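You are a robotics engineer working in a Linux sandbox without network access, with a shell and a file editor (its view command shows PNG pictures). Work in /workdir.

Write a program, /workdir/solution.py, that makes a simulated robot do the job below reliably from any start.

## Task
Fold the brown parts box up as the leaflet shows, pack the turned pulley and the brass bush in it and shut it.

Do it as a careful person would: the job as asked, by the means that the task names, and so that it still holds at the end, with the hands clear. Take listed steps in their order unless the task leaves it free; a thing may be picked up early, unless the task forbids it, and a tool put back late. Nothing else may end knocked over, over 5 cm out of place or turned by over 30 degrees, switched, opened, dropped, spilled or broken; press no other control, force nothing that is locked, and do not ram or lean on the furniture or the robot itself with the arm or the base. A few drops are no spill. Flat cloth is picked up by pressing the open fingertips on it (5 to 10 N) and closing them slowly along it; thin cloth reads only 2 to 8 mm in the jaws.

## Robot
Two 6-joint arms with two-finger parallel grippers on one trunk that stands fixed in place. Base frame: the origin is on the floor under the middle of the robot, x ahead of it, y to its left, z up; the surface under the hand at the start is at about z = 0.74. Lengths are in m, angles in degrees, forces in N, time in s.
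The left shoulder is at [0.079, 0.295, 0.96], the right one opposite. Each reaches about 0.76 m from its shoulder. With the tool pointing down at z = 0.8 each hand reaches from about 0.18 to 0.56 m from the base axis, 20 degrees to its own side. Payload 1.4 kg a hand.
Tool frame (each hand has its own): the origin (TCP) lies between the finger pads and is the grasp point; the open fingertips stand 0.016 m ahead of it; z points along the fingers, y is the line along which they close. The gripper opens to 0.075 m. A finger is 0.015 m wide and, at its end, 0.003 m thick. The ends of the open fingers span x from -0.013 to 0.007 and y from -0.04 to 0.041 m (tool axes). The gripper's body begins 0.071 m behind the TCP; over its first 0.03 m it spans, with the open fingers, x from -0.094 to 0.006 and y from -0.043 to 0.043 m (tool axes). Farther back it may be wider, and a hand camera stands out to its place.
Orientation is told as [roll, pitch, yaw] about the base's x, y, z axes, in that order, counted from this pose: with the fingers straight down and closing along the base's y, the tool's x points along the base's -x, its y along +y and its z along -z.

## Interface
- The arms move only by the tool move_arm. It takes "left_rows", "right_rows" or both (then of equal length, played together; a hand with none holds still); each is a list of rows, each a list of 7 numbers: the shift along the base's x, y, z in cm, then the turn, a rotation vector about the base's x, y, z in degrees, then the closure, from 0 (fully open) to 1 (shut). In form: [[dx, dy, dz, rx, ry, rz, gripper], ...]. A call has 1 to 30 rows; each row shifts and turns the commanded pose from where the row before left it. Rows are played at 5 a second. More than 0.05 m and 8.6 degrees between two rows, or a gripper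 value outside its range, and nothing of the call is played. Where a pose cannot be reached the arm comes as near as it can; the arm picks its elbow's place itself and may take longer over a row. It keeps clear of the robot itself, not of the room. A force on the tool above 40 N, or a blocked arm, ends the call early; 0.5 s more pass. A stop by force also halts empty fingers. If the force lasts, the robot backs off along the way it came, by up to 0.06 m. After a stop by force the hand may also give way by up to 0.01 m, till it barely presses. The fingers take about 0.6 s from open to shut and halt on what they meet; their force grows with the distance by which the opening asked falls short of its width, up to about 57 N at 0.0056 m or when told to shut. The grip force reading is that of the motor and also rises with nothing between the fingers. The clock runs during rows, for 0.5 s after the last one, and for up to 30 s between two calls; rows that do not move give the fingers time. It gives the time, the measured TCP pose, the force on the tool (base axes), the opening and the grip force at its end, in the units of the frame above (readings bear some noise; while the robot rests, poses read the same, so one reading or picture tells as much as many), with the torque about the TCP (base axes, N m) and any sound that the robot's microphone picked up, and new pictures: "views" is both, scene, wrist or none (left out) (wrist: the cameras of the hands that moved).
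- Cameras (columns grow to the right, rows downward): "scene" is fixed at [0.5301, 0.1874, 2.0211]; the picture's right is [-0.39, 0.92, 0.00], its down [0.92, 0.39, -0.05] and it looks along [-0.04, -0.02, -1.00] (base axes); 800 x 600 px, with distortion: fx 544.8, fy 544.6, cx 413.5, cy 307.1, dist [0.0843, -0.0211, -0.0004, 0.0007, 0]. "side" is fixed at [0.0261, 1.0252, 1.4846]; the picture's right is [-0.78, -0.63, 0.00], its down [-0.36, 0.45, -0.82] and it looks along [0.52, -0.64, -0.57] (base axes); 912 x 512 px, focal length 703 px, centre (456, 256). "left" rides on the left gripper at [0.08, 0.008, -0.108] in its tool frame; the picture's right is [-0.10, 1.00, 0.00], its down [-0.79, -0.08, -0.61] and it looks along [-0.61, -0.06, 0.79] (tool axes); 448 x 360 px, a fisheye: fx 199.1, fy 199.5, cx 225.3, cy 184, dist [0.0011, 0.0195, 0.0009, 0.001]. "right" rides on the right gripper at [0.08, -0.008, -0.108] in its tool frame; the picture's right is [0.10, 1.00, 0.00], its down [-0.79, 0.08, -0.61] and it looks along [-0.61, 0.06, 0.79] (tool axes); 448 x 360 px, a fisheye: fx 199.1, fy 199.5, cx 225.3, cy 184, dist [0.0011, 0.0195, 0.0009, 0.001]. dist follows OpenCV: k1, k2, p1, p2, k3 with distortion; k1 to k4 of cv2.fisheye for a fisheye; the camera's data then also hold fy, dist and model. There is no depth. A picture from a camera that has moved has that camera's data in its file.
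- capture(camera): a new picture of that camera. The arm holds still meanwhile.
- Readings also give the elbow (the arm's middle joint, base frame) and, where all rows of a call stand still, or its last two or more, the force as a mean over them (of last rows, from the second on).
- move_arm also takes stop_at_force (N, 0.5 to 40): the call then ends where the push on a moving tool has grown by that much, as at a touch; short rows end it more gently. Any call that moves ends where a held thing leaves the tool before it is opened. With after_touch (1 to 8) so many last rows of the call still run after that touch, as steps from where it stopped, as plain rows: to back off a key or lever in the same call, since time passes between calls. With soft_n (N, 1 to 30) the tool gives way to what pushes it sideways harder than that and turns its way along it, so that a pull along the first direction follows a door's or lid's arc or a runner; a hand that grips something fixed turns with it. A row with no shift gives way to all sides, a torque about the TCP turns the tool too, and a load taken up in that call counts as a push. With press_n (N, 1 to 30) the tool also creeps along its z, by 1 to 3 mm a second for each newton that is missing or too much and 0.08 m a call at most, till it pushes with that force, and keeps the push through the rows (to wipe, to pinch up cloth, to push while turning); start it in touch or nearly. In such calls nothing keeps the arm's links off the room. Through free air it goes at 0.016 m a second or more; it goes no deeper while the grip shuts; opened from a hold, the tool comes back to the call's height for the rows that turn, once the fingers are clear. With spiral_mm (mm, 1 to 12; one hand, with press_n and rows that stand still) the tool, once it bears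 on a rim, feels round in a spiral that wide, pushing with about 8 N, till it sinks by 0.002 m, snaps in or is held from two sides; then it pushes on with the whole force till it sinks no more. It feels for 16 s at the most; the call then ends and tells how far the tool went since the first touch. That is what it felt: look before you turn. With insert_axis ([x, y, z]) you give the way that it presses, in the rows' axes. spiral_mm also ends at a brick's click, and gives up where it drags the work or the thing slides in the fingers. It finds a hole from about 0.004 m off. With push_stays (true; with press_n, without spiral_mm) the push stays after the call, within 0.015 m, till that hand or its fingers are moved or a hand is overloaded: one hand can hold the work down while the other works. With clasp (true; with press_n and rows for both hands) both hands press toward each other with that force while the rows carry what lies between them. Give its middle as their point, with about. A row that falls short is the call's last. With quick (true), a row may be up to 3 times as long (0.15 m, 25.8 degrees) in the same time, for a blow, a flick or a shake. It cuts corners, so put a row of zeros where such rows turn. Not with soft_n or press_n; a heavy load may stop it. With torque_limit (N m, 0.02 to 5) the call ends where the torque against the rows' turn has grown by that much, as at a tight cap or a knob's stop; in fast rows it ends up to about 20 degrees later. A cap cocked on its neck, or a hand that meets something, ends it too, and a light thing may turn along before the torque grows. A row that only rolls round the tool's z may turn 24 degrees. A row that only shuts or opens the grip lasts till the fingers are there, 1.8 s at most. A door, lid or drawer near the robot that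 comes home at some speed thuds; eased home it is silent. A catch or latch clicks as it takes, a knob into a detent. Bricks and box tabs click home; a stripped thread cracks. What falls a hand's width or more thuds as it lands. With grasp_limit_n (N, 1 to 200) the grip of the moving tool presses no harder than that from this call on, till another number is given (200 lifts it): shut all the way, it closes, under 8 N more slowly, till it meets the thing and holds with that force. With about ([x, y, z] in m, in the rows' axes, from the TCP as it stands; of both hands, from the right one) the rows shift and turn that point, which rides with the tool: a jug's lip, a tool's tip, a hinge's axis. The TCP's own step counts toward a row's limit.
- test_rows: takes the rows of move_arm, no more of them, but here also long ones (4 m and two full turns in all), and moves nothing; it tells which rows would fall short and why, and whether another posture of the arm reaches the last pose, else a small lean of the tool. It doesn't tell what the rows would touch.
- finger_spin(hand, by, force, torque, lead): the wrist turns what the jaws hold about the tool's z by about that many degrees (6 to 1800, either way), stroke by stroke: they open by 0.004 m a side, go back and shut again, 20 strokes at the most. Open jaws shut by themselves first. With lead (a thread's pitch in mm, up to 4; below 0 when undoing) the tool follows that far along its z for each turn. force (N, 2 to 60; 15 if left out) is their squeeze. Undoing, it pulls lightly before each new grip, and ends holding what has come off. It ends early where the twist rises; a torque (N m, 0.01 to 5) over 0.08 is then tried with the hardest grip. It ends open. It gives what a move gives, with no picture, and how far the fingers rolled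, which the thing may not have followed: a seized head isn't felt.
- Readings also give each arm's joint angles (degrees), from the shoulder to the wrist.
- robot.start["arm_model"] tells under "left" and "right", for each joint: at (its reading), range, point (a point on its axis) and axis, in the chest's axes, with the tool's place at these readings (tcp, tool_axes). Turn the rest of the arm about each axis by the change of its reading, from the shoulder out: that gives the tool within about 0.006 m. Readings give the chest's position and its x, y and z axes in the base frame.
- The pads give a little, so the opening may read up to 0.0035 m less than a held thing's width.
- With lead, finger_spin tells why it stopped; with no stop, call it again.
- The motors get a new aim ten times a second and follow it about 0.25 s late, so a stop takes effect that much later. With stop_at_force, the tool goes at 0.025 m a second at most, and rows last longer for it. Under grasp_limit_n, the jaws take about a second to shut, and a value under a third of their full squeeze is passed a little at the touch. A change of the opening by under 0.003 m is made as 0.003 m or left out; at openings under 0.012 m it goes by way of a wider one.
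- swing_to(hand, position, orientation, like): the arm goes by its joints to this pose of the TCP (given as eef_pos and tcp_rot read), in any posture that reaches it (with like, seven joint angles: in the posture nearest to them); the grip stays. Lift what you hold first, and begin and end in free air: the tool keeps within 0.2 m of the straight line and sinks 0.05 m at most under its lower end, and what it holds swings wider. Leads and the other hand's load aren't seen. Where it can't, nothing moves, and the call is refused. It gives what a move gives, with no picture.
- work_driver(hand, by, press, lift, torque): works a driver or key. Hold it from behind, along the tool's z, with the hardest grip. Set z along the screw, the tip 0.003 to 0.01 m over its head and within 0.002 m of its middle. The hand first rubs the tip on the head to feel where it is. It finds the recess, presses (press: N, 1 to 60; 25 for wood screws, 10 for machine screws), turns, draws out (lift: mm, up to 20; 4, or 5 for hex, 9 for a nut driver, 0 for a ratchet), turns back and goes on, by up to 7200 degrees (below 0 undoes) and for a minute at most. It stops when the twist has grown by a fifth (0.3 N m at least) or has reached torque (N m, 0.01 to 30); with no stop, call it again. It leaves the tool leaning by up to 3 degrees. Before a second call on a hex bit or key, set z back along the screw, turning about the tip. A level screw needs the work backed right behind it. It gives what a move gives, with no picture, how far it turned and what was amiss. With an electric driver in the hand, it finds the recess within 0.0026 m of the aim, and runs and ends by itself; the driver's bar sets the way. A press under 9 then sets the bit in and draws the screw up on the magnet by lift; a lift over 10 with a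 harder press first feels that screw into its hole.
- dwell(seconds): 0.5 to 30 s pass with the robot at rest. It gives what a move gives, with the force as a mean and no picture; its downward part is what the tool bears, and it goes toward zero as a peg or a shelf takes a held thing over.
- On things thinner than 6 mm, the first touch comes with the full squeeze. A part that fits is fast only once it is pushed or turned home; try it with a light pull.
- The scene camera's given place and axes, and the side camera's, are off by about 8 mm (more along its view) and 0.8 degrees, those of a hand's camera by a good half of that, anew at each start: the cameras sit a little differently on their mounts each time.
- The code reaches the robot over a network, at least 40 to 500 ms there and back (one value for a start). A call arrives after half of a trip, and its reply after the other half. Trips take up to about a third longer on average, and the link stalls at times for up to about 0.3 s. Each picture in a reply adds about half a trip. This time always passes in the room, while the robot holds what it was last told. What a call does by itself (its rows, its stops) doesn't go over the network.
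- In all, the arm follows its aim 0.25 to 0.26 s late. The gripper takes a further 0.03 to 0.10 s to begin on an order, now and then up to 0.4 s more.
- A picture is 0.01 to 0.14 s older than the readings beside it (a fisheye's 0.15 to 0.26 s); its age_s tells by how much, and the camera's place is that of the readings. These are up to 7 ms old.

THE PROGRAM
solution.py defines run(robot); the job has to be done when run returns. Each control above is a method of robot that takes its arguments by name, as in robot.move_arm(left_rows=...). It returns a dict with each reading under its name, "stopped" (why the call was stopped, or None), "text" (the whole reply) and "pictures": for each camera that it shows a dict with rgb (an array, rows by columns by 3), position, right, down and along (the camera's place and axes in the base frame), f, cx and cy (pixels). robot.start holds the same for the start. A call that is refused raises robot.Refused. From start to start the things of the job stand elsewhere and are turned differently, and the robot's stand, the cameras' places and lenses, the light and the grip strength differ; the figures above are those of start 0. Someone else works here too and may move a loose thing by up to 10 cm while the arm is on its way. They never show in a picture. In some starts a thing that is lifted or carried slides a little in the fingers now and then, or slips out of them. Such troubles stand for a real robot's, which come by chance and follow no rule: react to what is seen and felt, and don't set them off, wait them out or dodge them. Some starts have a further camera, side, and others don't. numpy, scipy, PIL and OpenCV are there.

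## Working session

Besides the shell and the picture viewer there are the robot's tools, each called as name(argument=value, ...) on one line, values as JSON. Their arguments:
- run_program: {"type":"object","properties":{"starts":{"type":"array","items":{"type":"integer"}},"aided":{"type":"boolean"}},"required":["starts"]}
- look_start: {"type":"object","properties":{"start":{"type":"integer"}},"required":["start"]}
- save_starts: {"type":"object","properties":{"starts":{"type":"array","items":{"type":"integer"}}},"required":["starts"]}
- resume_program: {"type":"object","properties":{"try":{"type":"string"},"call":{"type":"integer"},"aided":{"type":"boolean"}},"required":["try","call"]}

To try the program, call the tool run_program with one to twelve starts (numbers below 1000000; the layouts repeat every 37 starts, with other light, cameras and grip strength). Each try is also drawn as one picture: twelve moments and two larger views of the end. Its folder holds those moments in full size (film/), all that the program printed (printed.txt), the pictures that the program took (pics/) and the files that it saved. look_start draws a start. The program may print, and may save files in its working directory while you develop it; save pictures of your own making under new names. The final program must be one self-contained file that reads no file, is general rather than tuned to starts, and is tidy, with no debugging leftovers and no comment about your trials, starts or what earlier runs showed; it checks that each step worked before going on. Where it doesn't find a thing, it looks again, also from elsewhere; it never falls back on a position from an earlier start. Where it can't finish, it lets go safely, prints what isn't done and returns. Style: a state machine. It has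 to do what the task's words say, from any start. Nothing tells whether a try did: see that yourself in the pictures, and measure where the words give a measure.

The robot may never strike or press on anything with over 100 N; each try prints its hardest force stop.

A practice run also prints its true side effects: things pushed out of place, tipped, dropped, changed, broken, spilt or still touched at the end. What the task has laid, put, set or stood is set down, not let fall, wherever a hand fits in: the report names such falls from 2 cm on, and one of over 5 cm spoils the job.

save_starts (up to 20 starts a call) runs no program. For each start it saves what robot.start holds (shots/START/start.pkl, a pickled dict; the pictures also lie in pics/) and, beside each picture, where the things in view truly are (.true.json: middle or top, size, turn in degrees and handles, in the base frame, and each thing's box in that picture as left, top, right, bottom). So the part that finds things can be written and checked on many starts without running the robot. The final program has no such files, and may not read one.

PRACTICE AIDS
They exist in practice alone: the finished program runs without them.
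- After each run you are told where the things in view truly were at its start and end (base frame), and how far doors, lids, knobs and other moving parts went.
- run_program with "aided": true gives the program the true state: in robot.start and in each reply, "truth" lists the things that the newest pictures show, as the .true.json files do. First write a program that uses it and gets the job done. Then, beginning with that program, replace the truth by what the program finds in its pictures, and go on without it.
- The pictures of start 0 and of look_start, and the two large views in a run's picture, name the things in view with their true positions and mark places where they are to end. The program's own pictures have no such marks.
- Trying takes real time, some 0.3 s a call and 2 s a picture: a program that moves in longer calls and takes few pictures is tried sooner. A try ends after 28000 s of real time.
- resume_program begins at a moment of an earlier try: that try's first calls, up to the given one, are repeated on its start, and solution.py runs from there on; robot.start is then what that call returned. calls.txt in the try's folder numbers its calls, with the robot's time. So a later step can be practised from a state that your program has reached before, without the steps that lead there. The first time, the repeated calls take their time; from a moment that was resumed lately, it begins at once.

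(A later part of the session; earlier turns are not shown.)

run_program(starts=[14,29,34,0,4,6,7,8,12,22], aided=true)

```text
start 14: the program ran to its end; ended at 1338 s after 634 calls; force stops 0; side effects: none; picture: runs/095_start14/film.png
truly, at the start (base frame, m): brown parts box middle [0.275, 0.247, 0.741], turned -31.0 degrees; turned pulley middle [0.331, -0.037, 0.748], turned -54.0 degrees; brown parts box inside top [0.276, 0.248, 0.743], turned -31.0 degrees; brass bush middle [0.403, 0.058, 0.749], turned -99.0 degrees; brown parts box left side middle [0.171, 0.308, 0.741], turned to -0.0 degrees (shut 90.0, open 0.0); brown parts box left back ear middle [0.216, 0.384, 0.741], turned to 0.0 degrees (shut 90.0, open 0.0); brown parts box back wall middle [0.321, 0.325, 0.741], turned to -0.0 degrees (shut 90.0, open 0.0); brown parts box left front ear middle [0.127, 0.233, 0.741], turned to -0.0 degrees (shut 90.0, open 0.0); brown parts box left lid wing middle [0.274, 0.456, 0.741], turned to 0.0 degrees (shut 90.0, open 0.0); brown parts box front wall middle [0.229, 0.169, 0.741], turned to -0.0 degrees (shut 90.0, open 0.0); brown parts box lid middle [0.365, 0.399, 0.741], turned to -0.0 degrees (shut 90.0, open 0.0); brown parts box wall top middle [0.213, 0.141, 0.741], turned to -0.0 degrees (shut 90.0, open 0.0); brown parts box right side middle [0.379, 0.185, 0.741], turned to -0.0 degrees (shut 90.0, open 0.0); brown parts box right back ear middle [0.424, 0.261, 0.741], turned to 0.0 degrees (shut 90.0, open 0.0); brown parts box inner wall middle [0.196, 0.113, 0.741], turned to -0.0 degrees (shut 90.0, open 0.0); brown parts box lid flap middle [0.406, 0.468, 0.741], turned to -0.0 degrees (shut 90.0, open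 0.0)
truly, at the end (base frame, m): brown parts box middle [0.362, -0.063, 0.741], turned 0.0 degrees; turned pulley middle [0.324, -0.064, 0.751], turned -99.0 degrees; brown parts box inside top [0.362, -0.062, 0.743], turned 0.0 degrees; brass bush middle [0.39, -0.061, 0.752], turned 179.0 degrees; brown parts box left front ear middle [0.3, -0.122, 0.771], turned to 89.6 degrees (shut 90.0, open 0.0); brown parts box wall top middle [0.362, -0.122, 0.8], turned to 88.4 degrees (shut 90.0, open 0.0); brown parts box front wall middle [0.362, -0.125, 0.771], turned to 89.5 degrees (shut 90.0, open 0.0); brown parts box inner wall middle [0.362, -0.118, 0.771], turned to 90.8 degrees (shut 90.0, open 0.0); brown parts box lid flap middle [0.362, -0.113, 0.775], turned to 87.8 degrees (shut 90.0, open 0.0); brown parts box right front ear middle [0.424, -0.122, 0.771], turned to 89.6 degrees (shut 90.0, open 0.0); brown parts box left side middle [0.27, -0.063, 0.771], turned to 89.5 degrees (shut 90.0, open 0.0); brown parts box left lid wing middle [0.278, -0.059, 0.779], turned to 99.6 degrees (shut 90.0, open 0.0); brown parts box lid middle [0.362, -0.056, 0.8], turned to 91.9 degrees (shut 90.0, open 0.0); brown parts box left back ear middle [0.3, -0.005, 0.771], turned to 89.5 degrees (shut 90.0, open 0.0); brown parts box back wall middle [0.362, -0.001, 0.771], turned to 87.8 degrees (shut 90.0, open 0.0); brown parts box right back ear middle [0.424, -0.005, 0.771], turned to 89.5 degrees (shut 90.0, open 0.0)
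truly, parts that move: brown parts box left side turns from 90 (shut) to 0 (open) degrees: -0 at the start, -0 to 147.3 on the way, 89.5 at the end; brown parts box left back ear turns from 90 (shut) to 0 (open) degrees: 0 at the start, -29.1 to 148.2 on the way, 89.5 at the end; brown parts box back wall turns from 90 (shut) to 0 (open) degrees: -0 at the start, -1.9 to 90.4 on the way, 87.8 at the end; brown parts box left front ear turns from 90 (shut) to 0 (open) degrees: -0 at the start, -29.1 to 138.9 on the way, 89.6 at the end; brown parts box left lid wing turns from 90 (shut) to 0 (open) degrees: 0 at the start, 0 to 168.8 on the way, 99.6 at the end; brown parts box front wall turns from 90 (shut) to 0 (open) degrees: -0 at the start, -0.2 to 90.5 on the way, 89.5 at the end; brown parts box lid turns from 90 (shut) to 0 (open) degrees: -0 at the start, -0.1 to 91.9 on the way, 91.9 at the end; brown parts box wall top turns from 90 (shut) to 0 (open) degrees: -0 at the start, -0 to 97.3 on the way, 88.4 at the end
clear: the part slipped out of the fingers
roll: the left arm fell short
roll: the left arm fell short
The box is folded, packed and shut.

start 29: the program ran to its end; ended at 408 s after 191 calls; force stops 1, the hardest at 40 N; side effects: pk box is still touched; picture: runs/095_start29/film.png
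truly, at the start (base frame, m): brown parts box middle [0.38, -0.04, 0.741], turned -109.0 degrees; turned pulley middle [0.439, -0.313, 0.748], turned -30.0 degrees; brown parts box inside top [0.381, -0.04, 0.743], turned -109.0 degrees; brass bush middle [0.318, -0.257, 0.749], turned 129.0 degrees; leaflet middle [0.524, 0.401, 0.873], turned -104.0 degrees; brown parts box right back ear middle [0.423, -0.182, 0.741], turned to 0.0 degrees (shut 90.0, open 0.0); brown parts box right side middle [0.34, -0.154, 0.741], turned to -0.0 degrees (shut 90.0, open 0.0); brown parts box right front ear middle [0.257, -0.124, 0.741], turned to -0.0 degrees (shut 90.0, open 0.0); brown parts box right lid wing middle [0.513, -0.201, 0.741], turned to 0.0 degrees (shut 90.0, open 0.0); brown parts box left front ear middle [0.337, 0.103, 0.741], turned to -0.0 degrees (shut 90.0, open 0.0); brown parts box back wall middle [0.466, -0.07, 0.741], turned to -0.0 degrees (shut 90.0, open 0.0); brown parts box lid middle [0.546, -0.098, 0.741], turned to -0.0 degrees (shut 90.0, open 0.0); brown parts box left side middle [0.42, 0.074, 0.741], turned to -0.0 degrees (shut 90.0, open 0.0); brown parts box front wall middle [0.294, -0.01, 0.741], turned to -0.0 degrees (shut 90.0, open 0.0); brown parts box wall top middle [0.264, 0.001, 0.741], turned to -0.0 degrees (shut 90.0, open 0.0); brown parts box inner wall middle [0.234, 0.012, 0.741], turned to -0.0 degrees (shut 90.0, open 0.0)
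truly, at the end (base frame, m): brown parts box middle [0.356, -0.066, 0.741], turned -102.0 degrees; turned pulley middle [0.459, -0.354, 0.748], turned -35.0 degrees; brown parts box inside top [0.358, -0.066, 0.743], turned -102.0 degrees; brass bush middle [0.3, -0.381, 0.749], turned 76.0 degrees; brown parts box right side middle [0.332, -0.184, 0.741], turned to 0.1 degrees (shut 90.0, open 0.0); brown parts box right front ear middle [0.246, -0.166, 0.742], turned to 0.0 degrees (shut 90.0, open 0.0); brown parts box right back ear middle [0.418, -0.202, 0.742], turned to 0.1 degrees (shut 90.0, open 0.0); brown parts box front wall middle [0.267, -0.048, 0.742], turned to 0.0 degrees (shut 90.0, open 0.0); brown parts box back wall middle [0.445, -0.084, 0.741], turned to 0.1 degrees (shut 90.0, open 0.0); brown parts box wall top middle [0.236, -0.041, 0.742], turned to 0.0 degrees (shut 90.0, open 0.0); brown parts box inner wall middle [0.204, -0.035, 0.742], turned to 0.0 degrees (shut 90.0, open 0.0); brown parts box right lid wing middle [0.51, -0.208, 0.742], turned to 0.0 degrees (shut 90.0, open 0.0); brown parts box left side middle [0.381, 0.052, 0.742], turned to 0.0 degrees (shut 90.0, open 0.0); brown parts box lid middle [0.529, -0.102, 0.742], turned to 0.0 degrees (shut 90.0, open 0.0); brown parts box left front ear middle [0.295, 0.07, 0.742], turned to 0.0 degrees (shut 90.0, open 0.0); brown parts box left back ear middle [0.466, 0.034, 0.742], turned to 0.1 degrees (shut 90.0, open 0.0)
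truly, parts that move: brown parts box right back ear turns from 90 (shut) to 0 (open) degrees: 0 at the start, 0 to 0.1 on the way, 0.1 at the end; brown parts box right side turns from 90 (shut) to 0 (open) degrees: -0 at the start, -0 to 0.1 on the way, 0.1 at the end; brown parts box right front ear turns from 90 (shut) to 0 (open) degrees: -0 at the start, -0 to -0 on the way, 0 at the end; brown parts box right lid wing turns from 90 (shut) to 0 (open) degrees: 0 at the start, 0 to 0 on the way, 0 at the end; brown parts box left front ear turns from 90 (shut) to 0 (open) degrees: -0 at the start, -0 to -0 on the way, 0 at the end; brown parts box back wall turns from 90 (shut) to 0 (open) degrees: -0 at the start, -0 to 0.1 on the way, 0.1 at the end; brown parts box lid turns from 90 (shut) to 0 (open) degrees: -0 at the start, -0 to -0 on the way, 0 at the end; brown parts box left side turns from 90 (shut) to 0 (open) degrees: -0 at the start, -0 to -0 on the way, 0 at the end
place: stopped in row 20 (right hand): the force on the tool passed its limit at 40 N (the readings are from after the stop); the commanded pose is now the measured one
sides: the right hand has no hold on the box
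sides: the right hand has no hold on the box
The box is folded, packed and shut.

start 34: the program ran to its end; ended at 1480 s after 673 calls; force stops 0; side effects: none; picture: runs/095_start34/film.png
truly, at the start (base frame, m): brown parts box middle [0.468, 0.214, 0.741], turned 114.0 degrees; turned pulley middle [0.583, -0.033, 0.748], turned -139.0 degrees; brown parts box inside top [0.467, 0.213, 0.743], turned 114.0 degrees; brass bush middle [0.368, -0.065, 0.749], turned -128.0 degrees; brown parts box right back ear middle [0.339, 0.287, 0.741], turned to 0.0 degrees (shut 90.0, open 0.0); brown parts box back wall middle [0.386, 0.176, 0.741], turned to -0.0 degrees (shut 90.0, open 0.0); brown parts box right side middle [0.418, 0.324, 0.741], turned to -0.0 degrees (shut 90.0, open 0.0); brown parts box right lid wing middle [0.261, 0.238, 0.741], turned to 0.0 degrees (shut 90.0, open 0.0); brown parts box lid middle [0.308, 0.141, 0.741], turned to -0.0 degrees (shut 90.0, open 0.0); brown parts box right front ear middle [0.498, 0.36, 0.741], turned to -0.0 degrees (shut 90.0, open 0.0); brown parts box front wall middle [0.551, 0.252, 0.741], turned to -0.0 degrees (shut 90.0, open 0.0); brown parts box left back ear middle [0.438, 0.068, 0.741], turned to 0.0 degrees (shut 90.0, open 0.0); brown parts box left side middle [0.518, 0.104, 0.741], turned to -0.0 degrees (shut 90.0, open 0.0); brown parts box lid flap middle [0.234, 0.108, 0.741], turned to -0.0 degrees (shut 90.0, open 0.0); brown parts box left lid wing middle [0.35, 0.042, 0.741], turned to 0.0 degrees (shut 90.0, open 0.0); brown parts box wall top middle [0.58, 0.265, 0.741], turned to -0.0 degrees (shut 90.0, open 0.0)
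truly, at the end (base frame, m): brown parts box middle [0.346, -0.04, 0.741], turned 0.0 degrees; turned pulley middle [0.311, -0.038, 0.751], turned -166.0 degrees; brown parts box inside top [0.346, -0.039, 0.743], turned 0.0 degrees; brass bush middle [0.377, -0.035, 0.752], turned -165.0 degrees; brown parts box wall top middle [0.346, -0.099, 0.8], turned to 85.2 degrees (shut 90.0, open 0.0); brown parts box left front ear middle [0.284, -0.098, 0.77], turned to 89.6 degrees (shut 90.0, open 0.0); brown parts box front wall middle [0.346, -0.102, 0.771], turned to 89.5 degrees (shut 90.0, open 0.0); brown parts box inner wall middle [0.346, -0.095, 0.771], turned to 94.1 degrees (shut 90.0, open 0.0); brown parts box lid flap middle [0.346, -0.091, 0.776], turned to 88.2 degrees (shut 90.0, open 0.0); brown parts box right front ear middle [0.408, -0.099, 0.771], turned to 89.6 degrees (shut 90.0, open 0.0); brown parts box left lid wing middle [0.262, -0.036, 0.779], turned to 97.6 degrees (shut 90.0, open 0.0); brown parts box left side middle [0.255, -0.04, 0.771], turned to 90.2 degrees (shut 90.0, open 0.0); brown parts box lid middle [0.346, -0.033, 0.8], turned to 91.6 degrees (shut 90.0, open 0.0); brown parts box left back ear middle [0.284, 0.018, 0.77], turned to 89.5 degrees (shut 90.0, open 0.0); brown parts box back wall middle [0.346, 0.022, 0.771], turned to 87.8 degrees (shut 90.0, open 0.0); brown parts box right lid wing middle [0.431, -0.037, 0.779], turned to 96.2 degrees (shut 90.0, open 0.0)
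truly, parts that move: brown parts box right back ear turns from 90 (shut) to 0 (open) degrees: 0 at the start, -33.6 to 148 on the way, 89.5 at the end; brown parts box back wall turns from 90 (shut) to 0 (open) degrees: -0 at the start, -0.6 to 90.4 on the way, 87.8 at the end; brown parts box right side turns from 90 (shut) to 0 (open) degrees: -0 at the start, -0 to 148.4 on the way, 89.6 at the end; brown parts box right lid wing turns from 90 (shut) to 0 (open) degrees: 0 at the start, -0.1 to 163.5 on the way, 96.2 at the end; brown parts box lid turns from 90 (shut) to 0 (open) degrees: -0 at the start, -0.1 to 91.6 on the way, 91.6 at the end; brown parts box right front ear turns from 90 (shut) to 0 (open) degrees: -0 at the start, -33.7 to 139.5 on the way, 89.6 at the end; brown parts box front wall turns from 90 (shut) to 0 (open) degrees: -0 at the start, -1.1 to 90.5 on the way, 89.5 at the end; brown parts box left back ear turns from 90 (shut) to 0 (open) degrees: 0 at the start, -40.3 to 148 on the way, 89.5 at the end
front_wall: the right hand finds no free way
roll: the left arm fell short
roll: the left arm fell short
The box is folded, packed and shut.

start 0: the program ran to its end; ended at 147 s after 81 calls; force stops 0; side effects: none; picture: runs/095_start0/film.png
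truly, at the start (base frame, m): brown parts box middle [0.43, 0.181, 0.741], turned -91.0 degrees; turned pulley middle [0.38, -0.016, 0.748], turned 135.0 degrees; brown parts box inside top [0.432, 0.181, 0.743], turned -91.0 degrees; brass bush middle [0.573, -0.073, 0.749], turned -154.0 degrees; brown parts box front wall middle [0.34, 0.182, 0.741], turned to -0.0 degrees (shut 90.0, open 0.0); brown parts box wall top middle [0.307, 0.182, 0.741], turned to -0.0 degrees (shut 90.0, open 0.0); brown parts box inner wall middle [0.275, 0.183, 0.741], turned to -0.0 degrees (shut 90.0, open 0.0); brown parts box left front ear middle [0.344, 0.302, 0.741], turned to -0.0 degrees (shut 90.0, open 0.0); brown parts box left side middle [0.432, 0.301, 0.741], turned to -0.0 degrees (shut 90.0, open 0.0); brown parts box right front ear middle [0.341, 0.061, 0.741], turned to -0.0 degrees (shut 90.0, open 0.0); brown parts box right side middle [0.429, 0.06, 0.741], turned to -0.0 degrees (shut 90.0, open 0.0); brown parts box back wall middle [0.521, 0.179, 0.741], turned to -0.0 degrees (shut 90.0, open 0.0); brown parts box left back ear middle [0.52, 0.3, 0.741], turned to 0.0 degrees (shut 90.0, open 0.0); brown parts box right back ear middle [0.516, 0.059, 0.741], turned to 0.0 degrees (shut 90.0, open 0.0); brown parts box lid middle [0.607, 0.178, 0.741], turned to -0.0 degrees (shut 90.0, open 0.0); brown parts box left lid wing middle [0.611, 0.286, 0.741], turned to 0.0 degrees (shut 90.0, open 0.0)
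truly, at the end (base frame, m): brown parts box middle [0.43, 0.181, 0.741], turned -91.0 degrees; turned pulley middle [0.537, -0.236, 0.748], turned 51.0 degrees; brown parts box inside top [0.432, 0.181, 0.743], turned -91.0 degrees; brass bush middle [0.637, -0.004, 0.749], turned -159.0 degrees; brown parts box right back ear middle [0.516, 0.059, 0.741], turned to 0.0 degrees (shut 90.0, open 0.0); brown parts box right lid wing middle [0.608, 0.07, 0.741], turned to 0.0 degrees (shut 90.0, open 0.0); brown parts box right side middle [0.429, 0.06, 0.741], turned to -0.0 degrees (shut 90.0, open 0.0); brown parts box left front ear middle [0.344, 0.302, 0.741], turned to -0.0 degrees (shut 90.0, open 0.0); brown parts box lid middle [0.607, 0.178, 0.741], turned to -0.0 degrees (shut 90.0, open 0.0); brown parts box back wall middle [0.521, 0.179, 0.741], turned to -0.0 degrees (shut 90.0, open 0.0); brown parts box right front ear middle [0.341, 0.061, 0.741], turned to -0.0 degrees (shut 90.0, open 0.0); brown parts box lid flap middle [0.687, 0.177, 0.741], turned to -0.0 degrees (shut 90.0, open 0.0); brown parts box left side middle [0.432, 0.301, 0.741], turned to -0.0 degrees (shut 90.0, open 0.0); brown parts box inner wall middle [0.275, 0.183, 0.741], turned to -0.0 degrees (shut 90.0, open 0.0); brown parts box wall top middle [0.307, 0.182, 0.741], turned to -0.0 degrees (shut 90.0, open 0.0); brown parts box front wall middle [0.34, 0.182, 0.741], turned to -0.0 degrees (shut 90.0, open 0.0)
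truly, parts that move: brown parts box front wall turns from 90 (shut) to 0 (open) degrees: -0 at the start, -0 to -0 on the way, -0 at the end; brown parts box wall top turns from 90 (shut) to 0 (open) degrees: -0 at the start, -0 to -0 on the way, -0 at the end; brown parts box inner wall turns from 90 (shut) to 0 (open) degrees: -0 at the start, -0 to -0 on the way, -0 at the end; brown parts box left front ear turns from 90 (shut) to 0 (open) degrees: -0 at the start, -0 to -0 on the way, -0 at the end; brown parts box left side turns from 90 (shut) to 0 (open) degrees: -0 at the start, -0 to -0 on the way, -0 at the end; brown parts box right front ear turns from 90 (shut) to 0 (open) degrees: -0 at the start, -0 to -0 on the way, -0 at the end; brown parts box right side turns from 90 (shut) to 0 (open) degrees: -0 at the start, -0 to -0 on the way, -0 at the end; brown parts box back wall turns from 90 (shut) to 0 (open) degrees: -0 at the start, -0 to -0 on the way, -0 at the end
clear: the bush is out of reach
clear: the bush is out of reach
clear: the bush is out of reach
The box is folded, packed and shut.

start 4: the program ran to its end; ended at 1417 s after 599 calls; force stops 0; side effects: none; picture: runs/095_start4/film.png
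truly, at the start (base frame, m): brown parts box middle [0.409, 0.167, 0.741], turned -130.0 degrees; turned pulley middle [0.367, -0.119, 0.748], turned -57.0 degrees; brown parts box inside top [0.41, 0.166, 0.743], turned -130.0 degrees; brass bush middle [0.269, -0.033, 0.749], turned -6.0 degrees; brown parts box front wall middle [0.339, 0.225, 0.741], turned to -0.0 degrees (shut 90.0, open 0.0); brown parts box wall top middle [0.314, 0.246, 0.741], turned to -0.0 degrees (shut 90.0, open 0.0); brown parts box inner wall middle [0.29, 0.266, 0.741], turned to -0.0 degrees (shut 90.0, open 0.0); brown parts box left front ear middle [0.419, 0.316, 0.741], turned to -0.0 degrees (shut 90.0, open 0.0); brown parts box left side middle [0.486, 0.26, 0.741], turned to -0.0 degrees (shut 90.0, open 0.0); brown parts box right front ear middle [0.265, 0.13, 0.741], turned to -0.0 degrees (shut 90.0, open 0.0); brown parts box right side middle [0.332, 0.074, 0.741], turned to -0.0 degrees (shut 90.0, open 0.0); brown parts box back wall middle [0.479, 0.109, 0.741], turned to -0.0 degrees (shut 90.0, open 0.0); brown parts box right back ear middle [0.399, 0.018, 0.741], turned to 0.0 degrees (shut 90.0, open 0.0); brown parts box left back ear middle [0.553, 0.204, 0.741], turned to 0.0 degrees (shut 90.0, open 0.0); brown parts box right lid wing middle [0.478, -0.03, 0.741], turned to 0.0 degrees (shut 90.0, open 0.0); brown parts box lid middle [0.545, 0.054, 0.741], turned to -0.0 degrees (shut 90.0, open 0.0)
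truly, at the end (base frame, m): brown parts box middle [0.365, -0.058, 0.741], turned 1.0 degrees; turned pulley middle [0.322, -0.057, 0.751], turned -86.0 degrees; brown parts box inside top [0.365, -0.057, 0.743], turned 1.0 degrees; brass bush middle [0.391, -0.057, 0.752], turned -60.0 degrees; brown parts box left front ear middle [0.304, -0.118, 0.771], turned to 89.6 degrees (shut 90.0, open 0.0); brown parts box wall top middle [0.366, -0.117, 0.799], turned to 92.9 degrees (shut 90.0, open 0.0); brown parts box front wall middle [0.366, -0.12, 0.771], turned to 89.5 degrees (shut 90.0, open 0.0); brown parts box inner wall middle [0.366, -0.113, 0.771], turned to 86.4 degrees (shut 90.0, open 0.0); brown parts box lid flap middle [0.366, -0.109, 0.774], turned to 87.3 degrees (shut 90.0, open 0.0); brown parts box right front ear middle [0.428, -0.116, 0.771], turned to 89.6 degrees (shut 90.0, open 0.0); brown parts box left side middle [0.274, -0.06, 0.771], turned to 89.6 degrees (shut 90.0, open 0.0); brown parts box left lid wing middle [0.282, -0.055, 0.779], turned to 101.1 degrees (shut 90.0, open 0.0); brown parts box lid middle [0.365, -0.051, 0.799], turned to 92.5 degrees (shut 90.0, open 0.0); brown parts box left back ear middle [0.302, -0.001, 0.771], turned to 89.5 degrees (shut 90.0, open 0.0); brown parts box back wall middle [0.365, 0.004, 0.771], turned to 87.9 degrees (shut 90.0, open 0.0); brown parts box right back ear middle [0.427, 0.001, 0.771], turned to 89.5 degrees (shut 90.0, open 0.0)
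truly, parts that move: brown parts box front wall turns from 90 (shut) to 0 (open) degrees: -0 at the start, -0.2 to 90.9 on the way, 89.5 at the end; brown parts box wall top turns from 90 (shut) to 0 (open) degrees: -0 at the start, -0 to 97.3 on the way, 92.9 at the end; brown parts box inner wall turns from 90 (shut) to 0 (open) degrees: -0 at the start, -0 to 110.1 on the way, 86.4 at the end; brown parts box left front ear turns from 90 (shut) to 0 (open) degrees: -0 at the start, -29 to 140 on the way, 89.6 at the end; brown parts box left side turns from 90 (shut) to 0 (open) degrees: -0 at the start, -0 to 147.3 on the way, 89.6 at the end; brown parts box right front ear turns from 90 (shut) to 0 (open) degrees: -0 at the start, -29.1 to 140.1 on the way, 89.6 at the end; brown parts box right side turns from 90 (shut) to 0 (open) degrees: -0 at the start, -0 to 147.3 on the way, 89.7 at the end; brown parts box back wall turns from 90 (shut) to 0 (open) degrees: -0 at the start, -1.4 to 90.4 on the way, 87.9 at the end
The box is folded, packed and shut.

start 6: the program ran to its end; ended at 511 s after 239 calls; force stops 1, the hardest at 40 N; side effects: none; picture: runs/095_start6/film.png
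truly, at the start (base frame, m): brown parts box middle [0.427, 0.02, 0.741], turned -116.0 degrees; turned pulley middle [0.374, -0.161, 0.748], turned -159.0 degrees; brown parts box inside top [0.428, 0.019, 0.743], turned -116.0 degrees; brass bush middle [0.284, -0.16, 0.749], turned -81.0 degrees; brown parts box wall top middle [0.316, 0.074, 0.741], turned to -0.0 degrees (shut 90.0, open 0.0); brown parts box inner wall middle [0.287, 0.089, 0.741], turned to -0.0 degrees (shut 90.0, open 0.0); brown parts box front wall middle [0.345, 0.06, 0.741], turned to -0.0 degrees (shut 90.0, open 0.0); brown parts box left front ear middle [0.401, 0.167, 0.741], turned to -0.0 degrees (shut 90.0, open 0.0); brown parts box right side middle [0.374, -0.088, 0.741], turned to -0.0 degrees (shut 90.0, open 0.0); brown parts box right back ear middle [0.452, -0.127, 0.741], turned to 0.0 degrees (shut 90.0, open 0.0); brown parts box right front ear middle [0.295, -0.049, 0.741], turned to -0.0 degrees (shut 90.0, open 0.0); brown parts box left side middle [0.48, 0.129, 0.741], turned to -0.0 degrees (shut 90.0, open 0.0); brown parts box right lid wing middle [0.54, -0.155, 0.741], turned to 0.0 degrees (shut 90.0, open 0.0); brown parts box back wall middle [0.508, -0.02, 0.741], turned to -0.0 degrees (shut 90.0, open 0.0); brown parts box left back ear middle [0.558, 0.09, 0.741], turned to 0.0 degrees (shut 90.0, open 0.0); brown parts box lid middle [0.585, -0.057, 0.741], turned to -0.0 degrees (shut 90.0, open 0.0)
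truly, at the end (base frame, m): brown parts box middle [0.379, -0.004, 0.741], turned -104.0 degrees; turned pulley middle [0.409, -0.345, 0.748], turned 119.0 degrees; brown parts box inside top [0.381, -0.004, 0.743], turned -104.0 degrees; brass bush middle [0.329, -0.355, 0.749], turned -147.0 degrees; brown parts box left side middle [0.402, 0.086, 0.771], turned to 86.6 degrees (shut 90.0, open 0.0); brown parts box front wall middle [0.291, 0.018, 0.742], turned to 0.1 degrees (shut 90.0, open 0.0); brown parts box back wall middle [0.467, -0.026, 0.742], turned to 0.1 degrees (shut 90.0, open 0.0); brown parts box right side middle [0.349, -0.121, 0.744], turned to 5.2 degrees (shut 90.0, open 0.0); brown parts box left front ear middle [0.319, 0.114, 0.77], turned to -12.5 degrees (shut 90.0, open 0.0); brown parts box left back ear middle [0.488, 0.071, 0.77], turned to -12.5 degrees (shut 90.0, open 0.0); brown parts box wall top middle [0.26, 0.026, 0.742], turned to 0.0 degrees (shut 90.0, open 0.0); brown parts box right front ear middle [0.264, -0.099, 0.744], turned to 0.0 degrees (shut 90.0, open 0.0); brown parts box right back ear middle [0.434, -0.142, 0.744], turned to 0.1 degrees (shut 90.0, open 0.0); brown parts box inner wall middle [0.229, 0.034, 0.742], turned to -0.0 degrees (shut 90.0, open 0.0); brown parts box lid middle [0.55, -0.047, 0.742], turned to -0.1 degrees (shut 90.0, open 0.0); brown parts box right lid wing middle [0.526, -0.153, 0.742], turned to 0.0 degrees (shut 90.0, open 0.0)
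truly, parts that move: brown parts box wall top turns from 90 (shut) to 0 (open) degrees: -0 at the start, -0 to -0 on the way, 0 at the end; brown parts box inner wall turns from 90 (shut) to 0 (open) degrees: -0 at the start, -0 to -0 on the way, -0 at the end; brown parts box front wall turns from 90 (shut) to 0 (open) degrees: -0 at the start, -0 to 0.1 on the way, 0.1 at the end; brown parts box left front ear turns from 90 (shut) to 0 (open) degrees: -0 at the start, -28 to -0 on the way, -12.5 at the end; brown parts box right side turns from 90 (shut) to 0 (open) degrees: -0 at the start, -0 to 18.3 on the way, 5.2 at the end; brown parts box right back ear turns from 90 (shut) to 0 (open) degrees: 0 at the start, 0 to 0.1 on the way, 0.1 at the end; brown parts box right front ear turns from 90 (shut) to 0 (open) degrees: -0 at the start, -0 to -0 on the way, 0 at the end; brown parts box left side turns from 90 (shut) to 0 (open) degrees: -0 at the start, -0 to 147.1 on the way, 86.6 at the end
place: stopped in row 19 (right hand): the force on the tool passed its limit at 40 N (the readings are from after the stop); the commanded pose is now the measured one
sides: the right side does not stand
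sides: the right side does not stand
The box is folded, packed and shut.

start 7: the program ran to its end; ended at 1421 s after 558 calls; force stops 0; side effects: none; picture: runs/095_start7/film.png
truly, at the start (base frame, m): brown parts box middle [0.441, 0.125, 0.741], turned -125.0 degrees; turned pulley middle [0.348, -0.205, 0.748], turned -179.0 degrees; brown parts box inside top [0.442, 0.124, 0.743], turned -125.0 degrees; brass bush middle [0.485, -0.154, 0.749], turned -35.0 degrees; brown parts box front wall middle [0.367, 0.177, 0.741], turned to -0.0 degrees (shut 90.0, open 0.0); brown parts box wall top middle [0.341, 0.196, 0.741], turned to -0.0 degrees (shut 90.0, open 0.0); brown parts box inner wall middle [0.315, 0.215, 0.741], turned to -0.0 degrees (shut 90.0, open 0.0); brown parts box right front ear middle [0.3, 0.077, 0.741], turned to -0.0 degrees (shut 90.0, open 0.0); brown parts box left front ear middle [0.439, 0.274, 0.741], turned to -0.0 degrees (shut 90.0, open 0.0); brown parts box right side middle [0.371, 0.026, 0.741], turned to -0.0 degrees (shut 90.0, open 0.0); brown parts box left side middle [0.511, 0.223, 0.741], turned to -0.0 degrees (shut 90.0, open 0.0); brown parts box back wall middle [0.515, 0.072, 0.741], turned to -0.0 degrees (shut 90.0, open 0.0); brown parts box right back ear middle [0.443, -0.024, 0.741], turned to 0.0 degrees (shut 90.0, open 0.0); brown parts box left back ear middle [0.582, 0.173, 0.741], turned to 0.0 degrees (shut 90.0, open 0.0); brown parts box lid middle [0.585, 0.023, 0.741], turned to -0.0 degrees (shut 90.0, open 0.0); brown parts box right lid wing middle [0.525, -0.067, 0.741], turned to 0.0 degrees (shut 90.0, open 0.0)
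truly, at the end (base frame, m): brown parts box middle [0.354, -0.054, 0.741], turned 1.0 degrees; turned pulley middle [0.319, -0.054, 0.751], turned 165.0 degrees; brown parts box inside top [0.354, -0.052, 0.743], turned 1.0 degrees; brass bush middle [0.382, -0.054, 0.752], turned -52.0 degrees; brown parts box left front ear middle [0.292, -0.114, 0.771], turned to 89.6 degrees (shut 90.0, open 0.0); brown parts box wall top middle [0.355, -0.113, 0.8], turned to 80.7 degrees (shut 90.0, open 0.0); brown parts box front wall middle [0.355, -0.116, 0.771], turned to 89.6 degrees (shut 90.0, open 0.0); brown parts box inner wall middle [0.355, -0.109, 0.772], turned to 98.5 degrees (shut 90.0, open 0.0); brown parts box lid flap middle [0.355, -0.104, 0.775], turned to 87.9 degrees (shut 90.0, open 0.0); brown parts box left side middle [0.262, -0.056, 0.771], turned to 89.3 degrees (shut 90.0, open 0.0); brown parts box left lid wing middle [0.27, -0.052, 0.779], turned to 98.3 degrees (shut 90.0, open 0.0); brown parts box right front ear middle [0.417, -0.111, 0.77], turned to 89.6 degrees (shut 90.0, open 0.0); brown parts box left back ear middle [0.29, 0.003, 0.771], turned to 89.6 degrees (shut 90.0, open 0.0); brown parts box back wall middle [0.352, 0.009, 0.771], turned to 87.8 degrees (shut 90.0, open 0.0); brown parts box lid middle [0.354, -0.047, 0.8], turned to 92.0 degrees (shut 90.0, open 0.0); brown parts box right back ear middle [0.414, 0.006, 0.77], turned to 89.5 degrees (shut 90.0, open 0.0)
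truly, parts that move: brown parts box front wall turns from 90 (shut) to 0 (open) degrees: -0 at the start, -0.8 to 90.9 on the way, 89.6 at the end; brown parts box wall top turns from 90 (shut) to 0 (open) degrees: -0 at the start, -0 to 97.5 on the way, 80.7 at the end; brown parts box inner wall turns from 90 (shut) to 0 (open) degrees: -0 at the start, -0 to 106.7 on the way, 98.5 at the end; brown parts box right front ear turns from 90 (shut) to 0 (open) degrees: -0 at the start, -31.4 to 139.7 on the way, 89.6 at the end; brown parts box left front ear turns from 90 (shut) to 0 (open) degrees: -0 at the start, -27.9 to 139 on the way, 89.6 at the end; brown parts box right side turns from 90 (shut) to 0 (open) degrees: -0 at the start, -0 to 147.8 on the way, 90.3 at the end; brown parts box left side turns from 90 (shut) to 0 (open) degrees: -0 at the start, -0 to 147 on the way, 89.3 at the end; brown parts box back wall turns from 90 (shut) to 0 (open) degrees: -0 at the start, -1.3 to 90.4 on the way, 87.8 at the end
The box is folded, packed and shut.

start 8: the program ran to its end; ended at 1377 s after 598 calls; force stops 0; side effects: none; picture: runs/095_start8/film.png
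truly, at the start (base frame, m): brown parts box middle [0.451, 0.142, 0.741], turned -121.0 degrees; turned pulley middle [0.265, -0.18, 0.748], turned -165.0 degrees; brown parts box inside top [0.453, 0.141, 0.743], turned -121.0 degrees; brass bush middle [0.368, -0.083, 0.749], turned -101.0 degrees; brown parts box inner wall middle [0.319, 0.222, 0.741], turned to -0.0 degrees (shut 90.0, open 0.0); brown parts box wall top middle [0.346, 0.206, 0.741], turned to -0.0 degrees (shut 90.0, open 0.0); brown parts box right front ear middle [0.314, 0.084, 0.741], turned to -0.0 degrees (shut 90.0, open 0.0); brown parts box front wall middle [0.374, 0.189, 0.741], turned to -0.0 degrees (shut 90.0, open 0.0); brown parts box right side middle [0.388, 0.039, 0.741], turned to -0.0 degrees (shut 90.0, open 0.0); brown parts box right back ear middle [0.463, -0.007, 0.741], turned to 0.0 degrees (shut 90.0, open 0.0); brown parts box left front ear middle [0.439, 0.29, 0.741], turned to -0.0 degrees (shut 90.0, open 0.0); brown parts box left side middle [0.514, 0.245, 0.741], turned to -0.0 degrees (shut 90.0, open 0.0); brown parts box back wall middle [0.529, 0.094, 0.741], turned to -0.0 degrees (shut 90.0, open 0.0); brown parts box right lid wing middle [0.548, -0.044, 0.741], turned to 0.0 degrees (shut 90.0, open 0.0); brown parts box left back ear middle [0.589, 0.199, 0.741], turned to 0.0 degrees (shut 90.0, open 0.0); brown parts box lid middle [0.602, 0.05, 0.741], turned to -0.0 degrees (shut 90.0, open 0.0)
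truly, at the end (base frame, m): brown parts box middle [0.353, -0.062, 0.741], turned -2.0 degrees; brown parts box inside top [0.353, -0.06, 0.743], turned -2.0 degrees; brass bush middle [0.379, -0.061, 0.752], turned -136.0 degrees; brown parts box left front ear middle [0.289, -0.119, 0.771], turned to 89.6 degrees (shut 90.0, open 0.0); brown parts box wall top middle [0.351, -0.121, 0.799], turned to 92.8 degrees (shut 90.0, open 0.0); brown parts box front wall middle [0.351, -0.124, 0.771], turned to 89.5 degrees (shut 90.0, open 0.0); brown parts box inner wall middle [0.351, -0.117, 0.771], turned to 86.5 degrees (shut 90.0, open 0.0); brown parts box lid flap middle [0.351, -0.112, 0.774], turned to 87.4 degrees (shut 90.0, open 0.0); brown parts box right front ear middle [0.413, -0.122, 0.771], turned to 89.6 degrees (shut 90.0, open 0.0); brown parts box left side middle [0.261, -0.06, 0.771], turned to 89.6 degrees (shut 90.0, open 0.0); brown parts box left lid wing middle [0.269, -0.055, 0.779], turned to 99.7 degrees (shut 90.0, open 0.0); brown parts box left back ear middle [0.292, -0.002, 0.771], turned to 89.5 degrees (shut 90.0, open 0.0); brown parts box lid middle [0.353, -0.055, 0.799], turned to 92.4 degrees (shut 90.0, open 0.0); brown parts box back wall middle [0.354, 0.001, 0.771], turned to 87.9 degrees (shut 90.0, open 0.0); brown parts box right back ear middle [0.416, -0.005, 0.771], turned to 89.5 degrees (shut 90.0, open 0.0); brown parts box right lid wing middle [0.437, -0.06, 0.779], turned to 98.9 degrees (shut 90.0, open 0.0)
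truly, parts that move: brown parts box inner wall turns from 90 (shut) to 0 (open) degrees: -0 at the start, -0 to 111.1 on the way, 86.5 at the end; brown parts box wall top turns from 90 (shut) to 0 (open) degrees: -0 at the start, -0 to 97.3 on the way, 92.8 at the end; brown parts box right front ear turns from 90 (shut) to 0 (open) degrees: -0 at the start, -31.6 to 139.5 on the way, 89.6 at the end; brown parts box front wall turns from 90 (shut) to 0 (open) degrees: -0 at the start, -0.2 to 90.9 on the way, 89.5 at the end; brown parts box right side turns from 90 (shut) to 0 (open) degrees: -0 at the start, -0 to 147.9 on the way, 89.7 at the end; brown parts box right back ear turns from 90 (shut) to 0 (open) degrees: 0 at the start, -31.5 to 148 on the way, 89.5 at the end; brown parts box left front ear turns from 90 (shut) to 0 (open) degrees: -0 at the start, -27.9 to 139.5 on the way, 89.6 at the end; brown parts box left side turns from 90 (shut) to 0 (open) degrees: -0 at the start, -0 to 146.9 on the way, 89.6 at the end
The box is folded, packed and shut.

start 12: the program ran to its end; ended at 1251 s after 569 calls; force stops 1, the hardest at 40 N; side effects: none; picture: runs/095_start12/film.png
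truly, at the start (base frame, m): brown parts box middle [0.457, 0.135, 0.741], turned -114.0 degrees; turned pulley middle [0.329, -0.044, 0.748], turned 120.0 degrees; brown parts box inside top [0.459, 0.135, 0.743], turned -114.0 degrees; brass bush middle [0.44, -0.135, 0.749], turned 174.0 degrees; brown parts box left front ear middle [0.426, 0.281, 0.741], turned to -0.0 degrees (shut 90.0, open 0.0); brown parts box inner wall middle [0.315, 0.198, 0.741], turned to -0.0 degrees (shut 90.0, open 0.0); brown parts box wall top middle [0.345, 0.185, 0.741], turned to -0.0 degrees (shut 90.0, open 0.0); brown parts box front wall middle [0.374, 0.172, 0.741], turned to -0.0 degrees (shut 90.0, open 0.0); brown parts box left side middle [0.506, 0.246, 0.741], turned to -0.0 degrees (shut 90.0, open 0.0)
truly, at the end (base frame, m): brown parts box middle [0.357, -0.073, 0.741], turned -2.0 degrees; turned pulley middle [0.321, -0.071, 0.751], turned 74.0 degrees; brown parts box inside top [0.357, -0.071, 0.743], turned -2.0 degrees; brass bush middle [0.385, -0.072, 0.752], turned 149.0 degrees; brown parts box left front ear middle [0.293, -0.129, 0.771], turned to 89.6 degrees (shut 90.0, open 0.0); brown parts box wall top middle [0.355, -0.132, 0.8], turned to 84.0 degrees (shut 90.0, open 0.0); brown parts box front wall middle [0.355, -0.135, 0.771], turned to 89.5 degrees (shut 90.0, open 0.0); brown parts box inner wall middle [0.355, -0.128, 0.772], turned to 95.3 degrees (shut 90.0, open 0.0); brown parts box lid flap middle [0.355, -0.123, 0.777], turned to 88.4 degrees (shut 90.0, open 0.0); brown parts box right front ear middle [0.417, -0.134, 0.77], turned to 89.6 degrees (shut 90.0, open 0.0); brown parts box left lid wing middle [0.275, -0.066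, 0.78], turned to 101.5 degrees (shut 90.0, open 0.0); brown parts box left side middle [0.266, -0.07, 0.771], turned to 89.4 degrees (shut 90.0, open 0.0); brown parts box left back ear middle [0.297, -0.012, 0.771], turned to 89.5 degrees (shut 90.0, open 0.0); brown parts box lid middle [0.358, -0.066, 0.8], turned to 91.3 degrees (shut 90.0, open 0.0); brown parts box back wall middle [0.36, -0.01, 0.771], turned to 87.8 degrees (shut 90.0, open 0.0); brown parts box right back ear middle [0.421, -0.017, 0.77], turned to 89.5 degrees (shut 90.0, open 0.0)
truly, parts that move: brown parts box left front ear turns from 90 (shut) to 0 (open) degrees: -0 at the start, -27.7 to 139.7 on the way, 89.6 at the end; brown parts box inner wall turns from 90 (shut) to 0 (open) degrees: -0 at the start, -0 to 110 on the way, 95.3 at the end; brown parts box wall top turns from 90 (shut) to 0 (open) degrees: -0 at the start, -0 to 97.1 on the way, 84 at the end; brown parts box front wall turns from 90 (shut) to 0 (open) degrees: -0 at the start, -0.9 to 90.8 on the way, 89.5 at the end; brown parts box left side turns from 90 (shut) to 0 (open) degrees: -0 at the start, -0 to 146.4 on the way, 89.4 at the end; brown parts box right front ear turns from 90 (shut) to 0 (open) degrees: -0 at the start, -40.8 to 139.6 on the way, 89.6 at the end; brown parts box right side turns from 90 (shut) to 0 (open) degrees: -0 at the start, -0 to 150.2 on the way, 90.3 at the end; brown parts box back wall turns from 90 (shut) to 0 (open) degrees: -0 at the start, -1.9 to 90.4 on the way, 87.8 at the end
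ears: stopped in row 6 (left hand): the force on the tool passed its limit at 40 N (the readings are from after the stop); the commanded pose is now the measured one
The box is folded, packed and shut.

start 22: the program ran to its end; ended at 1472 s after 593 calls; force stops 0; side effects: none; picture: runs/095_start22/film.png
truly, at the start (base frame, m): brown parts box middle [0.51, 0.127, 0.741], turned 21.0 degrees; turned pulley middle [0.388, -0.257, 0.748], turned 71.0 degrees; brown parts box inside top [0.51, 0.128, 0.743], turned 21.0 degrees; brass bush middle [0.432, -0.122, 0.749], turned -120.0 degrees; brown parts box left front ear middle [0.429, 0.002, 0.741], turned to -0.0 degrees (shut 90.0, open 0.0); brown parts box left back ear middle [0.367, 0.166, 0.741], turned to 0.0 degrees (shut 90.0, open 0.0); brown parts box left side middle [0.398, 0.084, 0.741], turned to -0.0 degrees (shut 90.0, open 0.0); brown parts box left lid wing middle [0.346, 0.255, 0.741], turned to 0.0 degrees (shut 90.0, open 0.0); brown parts box inner wall middle [0.566, -0.018, 0.741], turned to -0.0 degrees (shut 90.0, open 0.0); brown parts box back wall middle [0.478, 0.211, 0.741], turned to -0.0 degrees (shut 90.0, open 0.0); brown parts box wall top middle [0.554, 0.011, 0.741], turned to -0.0 degrees (shut 90.0, open 0.0); brown parts box front wall middle [0.543, 0.042, 0.741], turned to -0.0 degrees (shut 90.0, open 0.0); brown parts box lid middle [0.448, 0.291, 0.741], turned to -0.0 degrees (shut 90.0, open 0.0); brown parts box lid flap middle [0.419, 0.367, 0.741], turned to -0.0 degrees (shut 90.0, open 0.0); brown parts box right lid wing middle [0.547, 0.332, 0.741], turned to 0.0 degrees (shut 90.0, open 0.0); brown parts box right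 back ear middle [0.592, 0.251, 0.741], turned to 0.0 degrees (shut 90.0, open 0.0)
truly, at the end (base frame, m): brown parts box middle [0.362, -0.054, 0.741], turned 1.0 degrees; turned pulley middle [0.323, -0.053, 0.751], turned 55.0 degrees; brown parts box inside top [0.362, -0.052, 0.743], turned 1.0 degrees; brass bush middle [0.383, -0.05, 0.752], turned -141.0 degrees; brown parts box left front ear middle [0.301, -0.114, 0.771], turned to 89.6 degrees (shut 90.0, open 0.0); brown parts box wall top middle [0.364, -0.112, 0.8], turned to 90.3 degrees (shut 90.0, open 0.0); brown parts box front wall middle [0.364, -0.116, 0.771], turned to 89.5 degrees (shut 90.0, open 0.0); brown parts box inner wall middle [0.364, -0.109, 0.771], turned to 89.0 degrees (shut 90.0, open 0.0); brown parts box lid flap middle [0.364, -0.104, 0.775], turned to 87.7 degrees (shut 90.0, open 0.0); brown parts box left side middle [0.27, -0.056, 0.771], turned to 89.3 degrees (shut 90.0, open 0.0); brown parts box left lid wing middle [0.279, -0.052, 0.779], turned to 100.3 degrees (shut 90.0, open 0.0); brown parts box right front ear middle [0.426, -0.111, 0.771], turned to 89.6 degrees (shut 90.0, open 0.0); brown parts box left back ear middle [0.298, 0.003, 0.771], turned to 89.5 degrees (shut 90.0, open 0.0); brown parts box back wall middle [0.361, 0.009, 0.771], turned to 87.9 degrees (shut 90.0, open 0.0); brown parts box lid middle [0.362, -0.047, 0.799], turned to 92.1 degrees (shut 90.0, open 0.0); brown parts box right back ear middle [0.423, 0.006, 0.771], turned to 89.5 degrees (shut 90.0, open 0.0)
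truly, parts that move: brown parts box left front ear turns from 90 (shut) to 0 (open) degrees: -0 at the start, -31.4 to 139.8 on the way, 89.6 at the end; brown parts box left back ear turns from 90 (shut) to 0 (open) degrees: 0 at the start, -31.4 to 147.4 on the way, 89.5 at the end; brown parts box left side turns from 90 (shut) to 0 (open) degrees: -0 at the start, -0 to 147.8 on the way, 89.3 at the end; brown parts box left lid wing turns from 90 (shut) to 0 (open) degrees: 0 at the start, 0 to 170.1 on the way, 100.3 at the end; brown parts box inner wall turns from 90 (shut) to 0 (open) degrees: -0 at the start, -0 to 108.4 on the way, 89 at the end; brown parts box back wall turns from 90 (shut) to 0 (open) degrees: -0 at the start, -1.1 to 90.4 on the way, 87.9 at the end; brown parts box wall top turns from 90 (shut) to 0 (open) degrees: -0 at the start, -0 to 97.2 on the way, 90.3 at the end; brown parts box front wall turns from 90 (shut) to 0 (open) degrees: -0 at the start, -0.2 to 90.5 on the way, 89.5 at the end
The box is folded, packed and shut.
```

```bash
cd /workdir; w/sm 10
```

```text
095_start0 last clear push 0 carry 0 seat 0 FAIL 0 81 146.9 real 159 s cpu 29 s
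    53 clear SETBACK the bush is out of reach @ clear:1778 put_aside:1665 pick:1631 grip_for:1620 >p[537.0 -236.0 8.0] b[637.0 -4.0 9.0]
    62 clear SETBACK the bush is out of reach @ clear:1778 put_aside:1665 pick:1631 grip_for:1620 >p[537.0 -236.0 8.0] b[637.0 -4.0 9.0]
    71 clear SETBACK the bush is out of reach @ clear:1778 put_aside:1665 pick:1631 grip_for:1620 >p[537.0 -236.0 8.0] b[637.0 -4.0 9.0]
    80 clear SETBACK the bush is out of reach @ clear:1778 put_aside:1665 pick:1631 grip_for:1620 >p[537.0 -236.0 8.0] b[637.0 -4.0 9.0]
095_start12 last check push 1 carry 4 seat 1 FAIL 1 569 1251.2 real 793 s cpu 80 s
    155 ears STOPPED stopped in row 6 (left hand): the force on the tool passed its limit at 40 N (the readings are from after the stop) 
    155 ears SETBACK stopped in row 6 (left hand): the force on the tool passed its limit at 40 N (the readings are from after the stop) @ ears:1804 turn_ear:1544 hold:1429 go:1358 mo >[394.0 -2.0 -96.9]
095_start14 last check push 5 carry 5 seat 1 FAIL 4 634 1337.6 real 859 s cpu 89 s
    54 clear STOPPED stopped in row 13 (right hand): the held thing left the tool 
    54 clear SETBACK the part slipped out of the fingers @ clear:1778 put_aside:1667 set_down:1653 move:896 play:872 >p[582.0 -215.0 8.0] b[449.0 -111.0 9.0]
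    350 roll TEXT left hand out of reach, approached as far as the arm can: row 12 (row 12: the arm would meet the robot's body; short by 0.014 m and 3.0 degrees) 
    351 roll SETBACK the left arm fell short @ roll:1853 hold:1429 go:1358 move:896 play:878 >ls84 rs84
    361 roll TEXT left hand out of reach, approached as far as the arm can: row 12 (row 12: the arm would meet the robot's body; short by 0.006 m and 1.0 degrees) 
    362 roll SETBACK the left arm fell short @ roll:1853 hold:1429 go:1358 move:896 play:878 >fw50
095_start22 last check push 5 carry 4 seat 1 FAIL 0 593 1472.3 real 878 s cpu 86 s
    58 clear STOPPED stopped in row 1 (right hand): the held thing left the tool 
095_start29 last sides push 10 carry 0 seat 0 FAIL 0 191 407.6 real 277 s cpu 49 s
    75 place STOPPED stopped in row 20 (right hand): the force on the tool passed its limit at 40 N (the readings are from after the stop) 
    75 place SETBACK stopped in row 20 (right hand): the force on the tool passed its limit at 40 N (the readings are from after the stop) @ place:1784 bring_to:1485 push_blank:1453 m >[368.0 -35.0 -102.4]
    170 sides SETBACK the right hand has no hold on the box @ sides:1794 fold_over:1516 hold:1431 >
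    180 sides SETBACK the right hand has no hold on the box @ sides:1794 fold_over:1516 hold:1431 >[362.0 -50.0 -102.1]
    190 sides SETBACK the right hand has no hold on the box @ sides:1794 fold_over:1516 hold:1431 >[356.0 -66.0 -101.6]
095_start34 last check push 7 carry 7 seat 1 FAIL 10 673 1479.4 real 916 s cpu 98 s
    370 front_wall SETBACK the right hand finds no free way @ front_wall:1845 look_at_front:1817 look:1400 fly:1374 fly:946 >ls85 rs85 fw50
    390 roll TEXT left hand out of reach, approached as far as the arm can: row 9 (row 9: the arm would meet the robot's body; short by 0.01 m and 2.0 degrees) 
    391 roll SETBACK the left arm fell short @ roll:1853 hold:1429 go:1358 move:896 play:878 >
    403 roll TEXT left hand out of reach, approached as far as the arm can: row 9 (row 9: the arm would meet the robot's body; short by 0.011 m and 2.0 degrees) 
    404 roll SETBACK the left arm fell short @ roll:1853 hold:1429 go:1358 move:896 play:878 >
095_start4 last check push 2 carry 5 seat 2 FAIL 0 599 1417.3 real 877 s cpu 82 s
    55 clear STOPPED stopped in row 1 (right hand): the held thing left the tool 
095_start6 last sides push 2 carry 0 seat 0 FAIL 0 239 509.5 real 350 s cpu 46 s
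    75 place STOPPED stopped in row 19 (right hand): the force on the tool passed its limit at 40 N (the readings are from after the stop) 
    75 place SETBACK stopped in row 19 (right hand): the force on the tool passed its limit at 40 N (the readings are from after the stop) @ place:1784 bring_to:1485 push_blank:1453 m >[379.0 -3.0 -104.8]
    166 sides SETBACK the right side does not stand @ sides:1795 >
    201 sides SETBACK the right side does not stand @ sides:1795 >
    238 sides SETBACK the right side does not stand @ sides:1795 >
095_start7 last check push 1 carry 4 seat 1 FAIL 0 558 1420.4 real 859 s cpu 80 s
095_start8 last check push 2 carry 4 seat 3 FAIL 1 598 1377.0 real 854 s cpu 81 s
```

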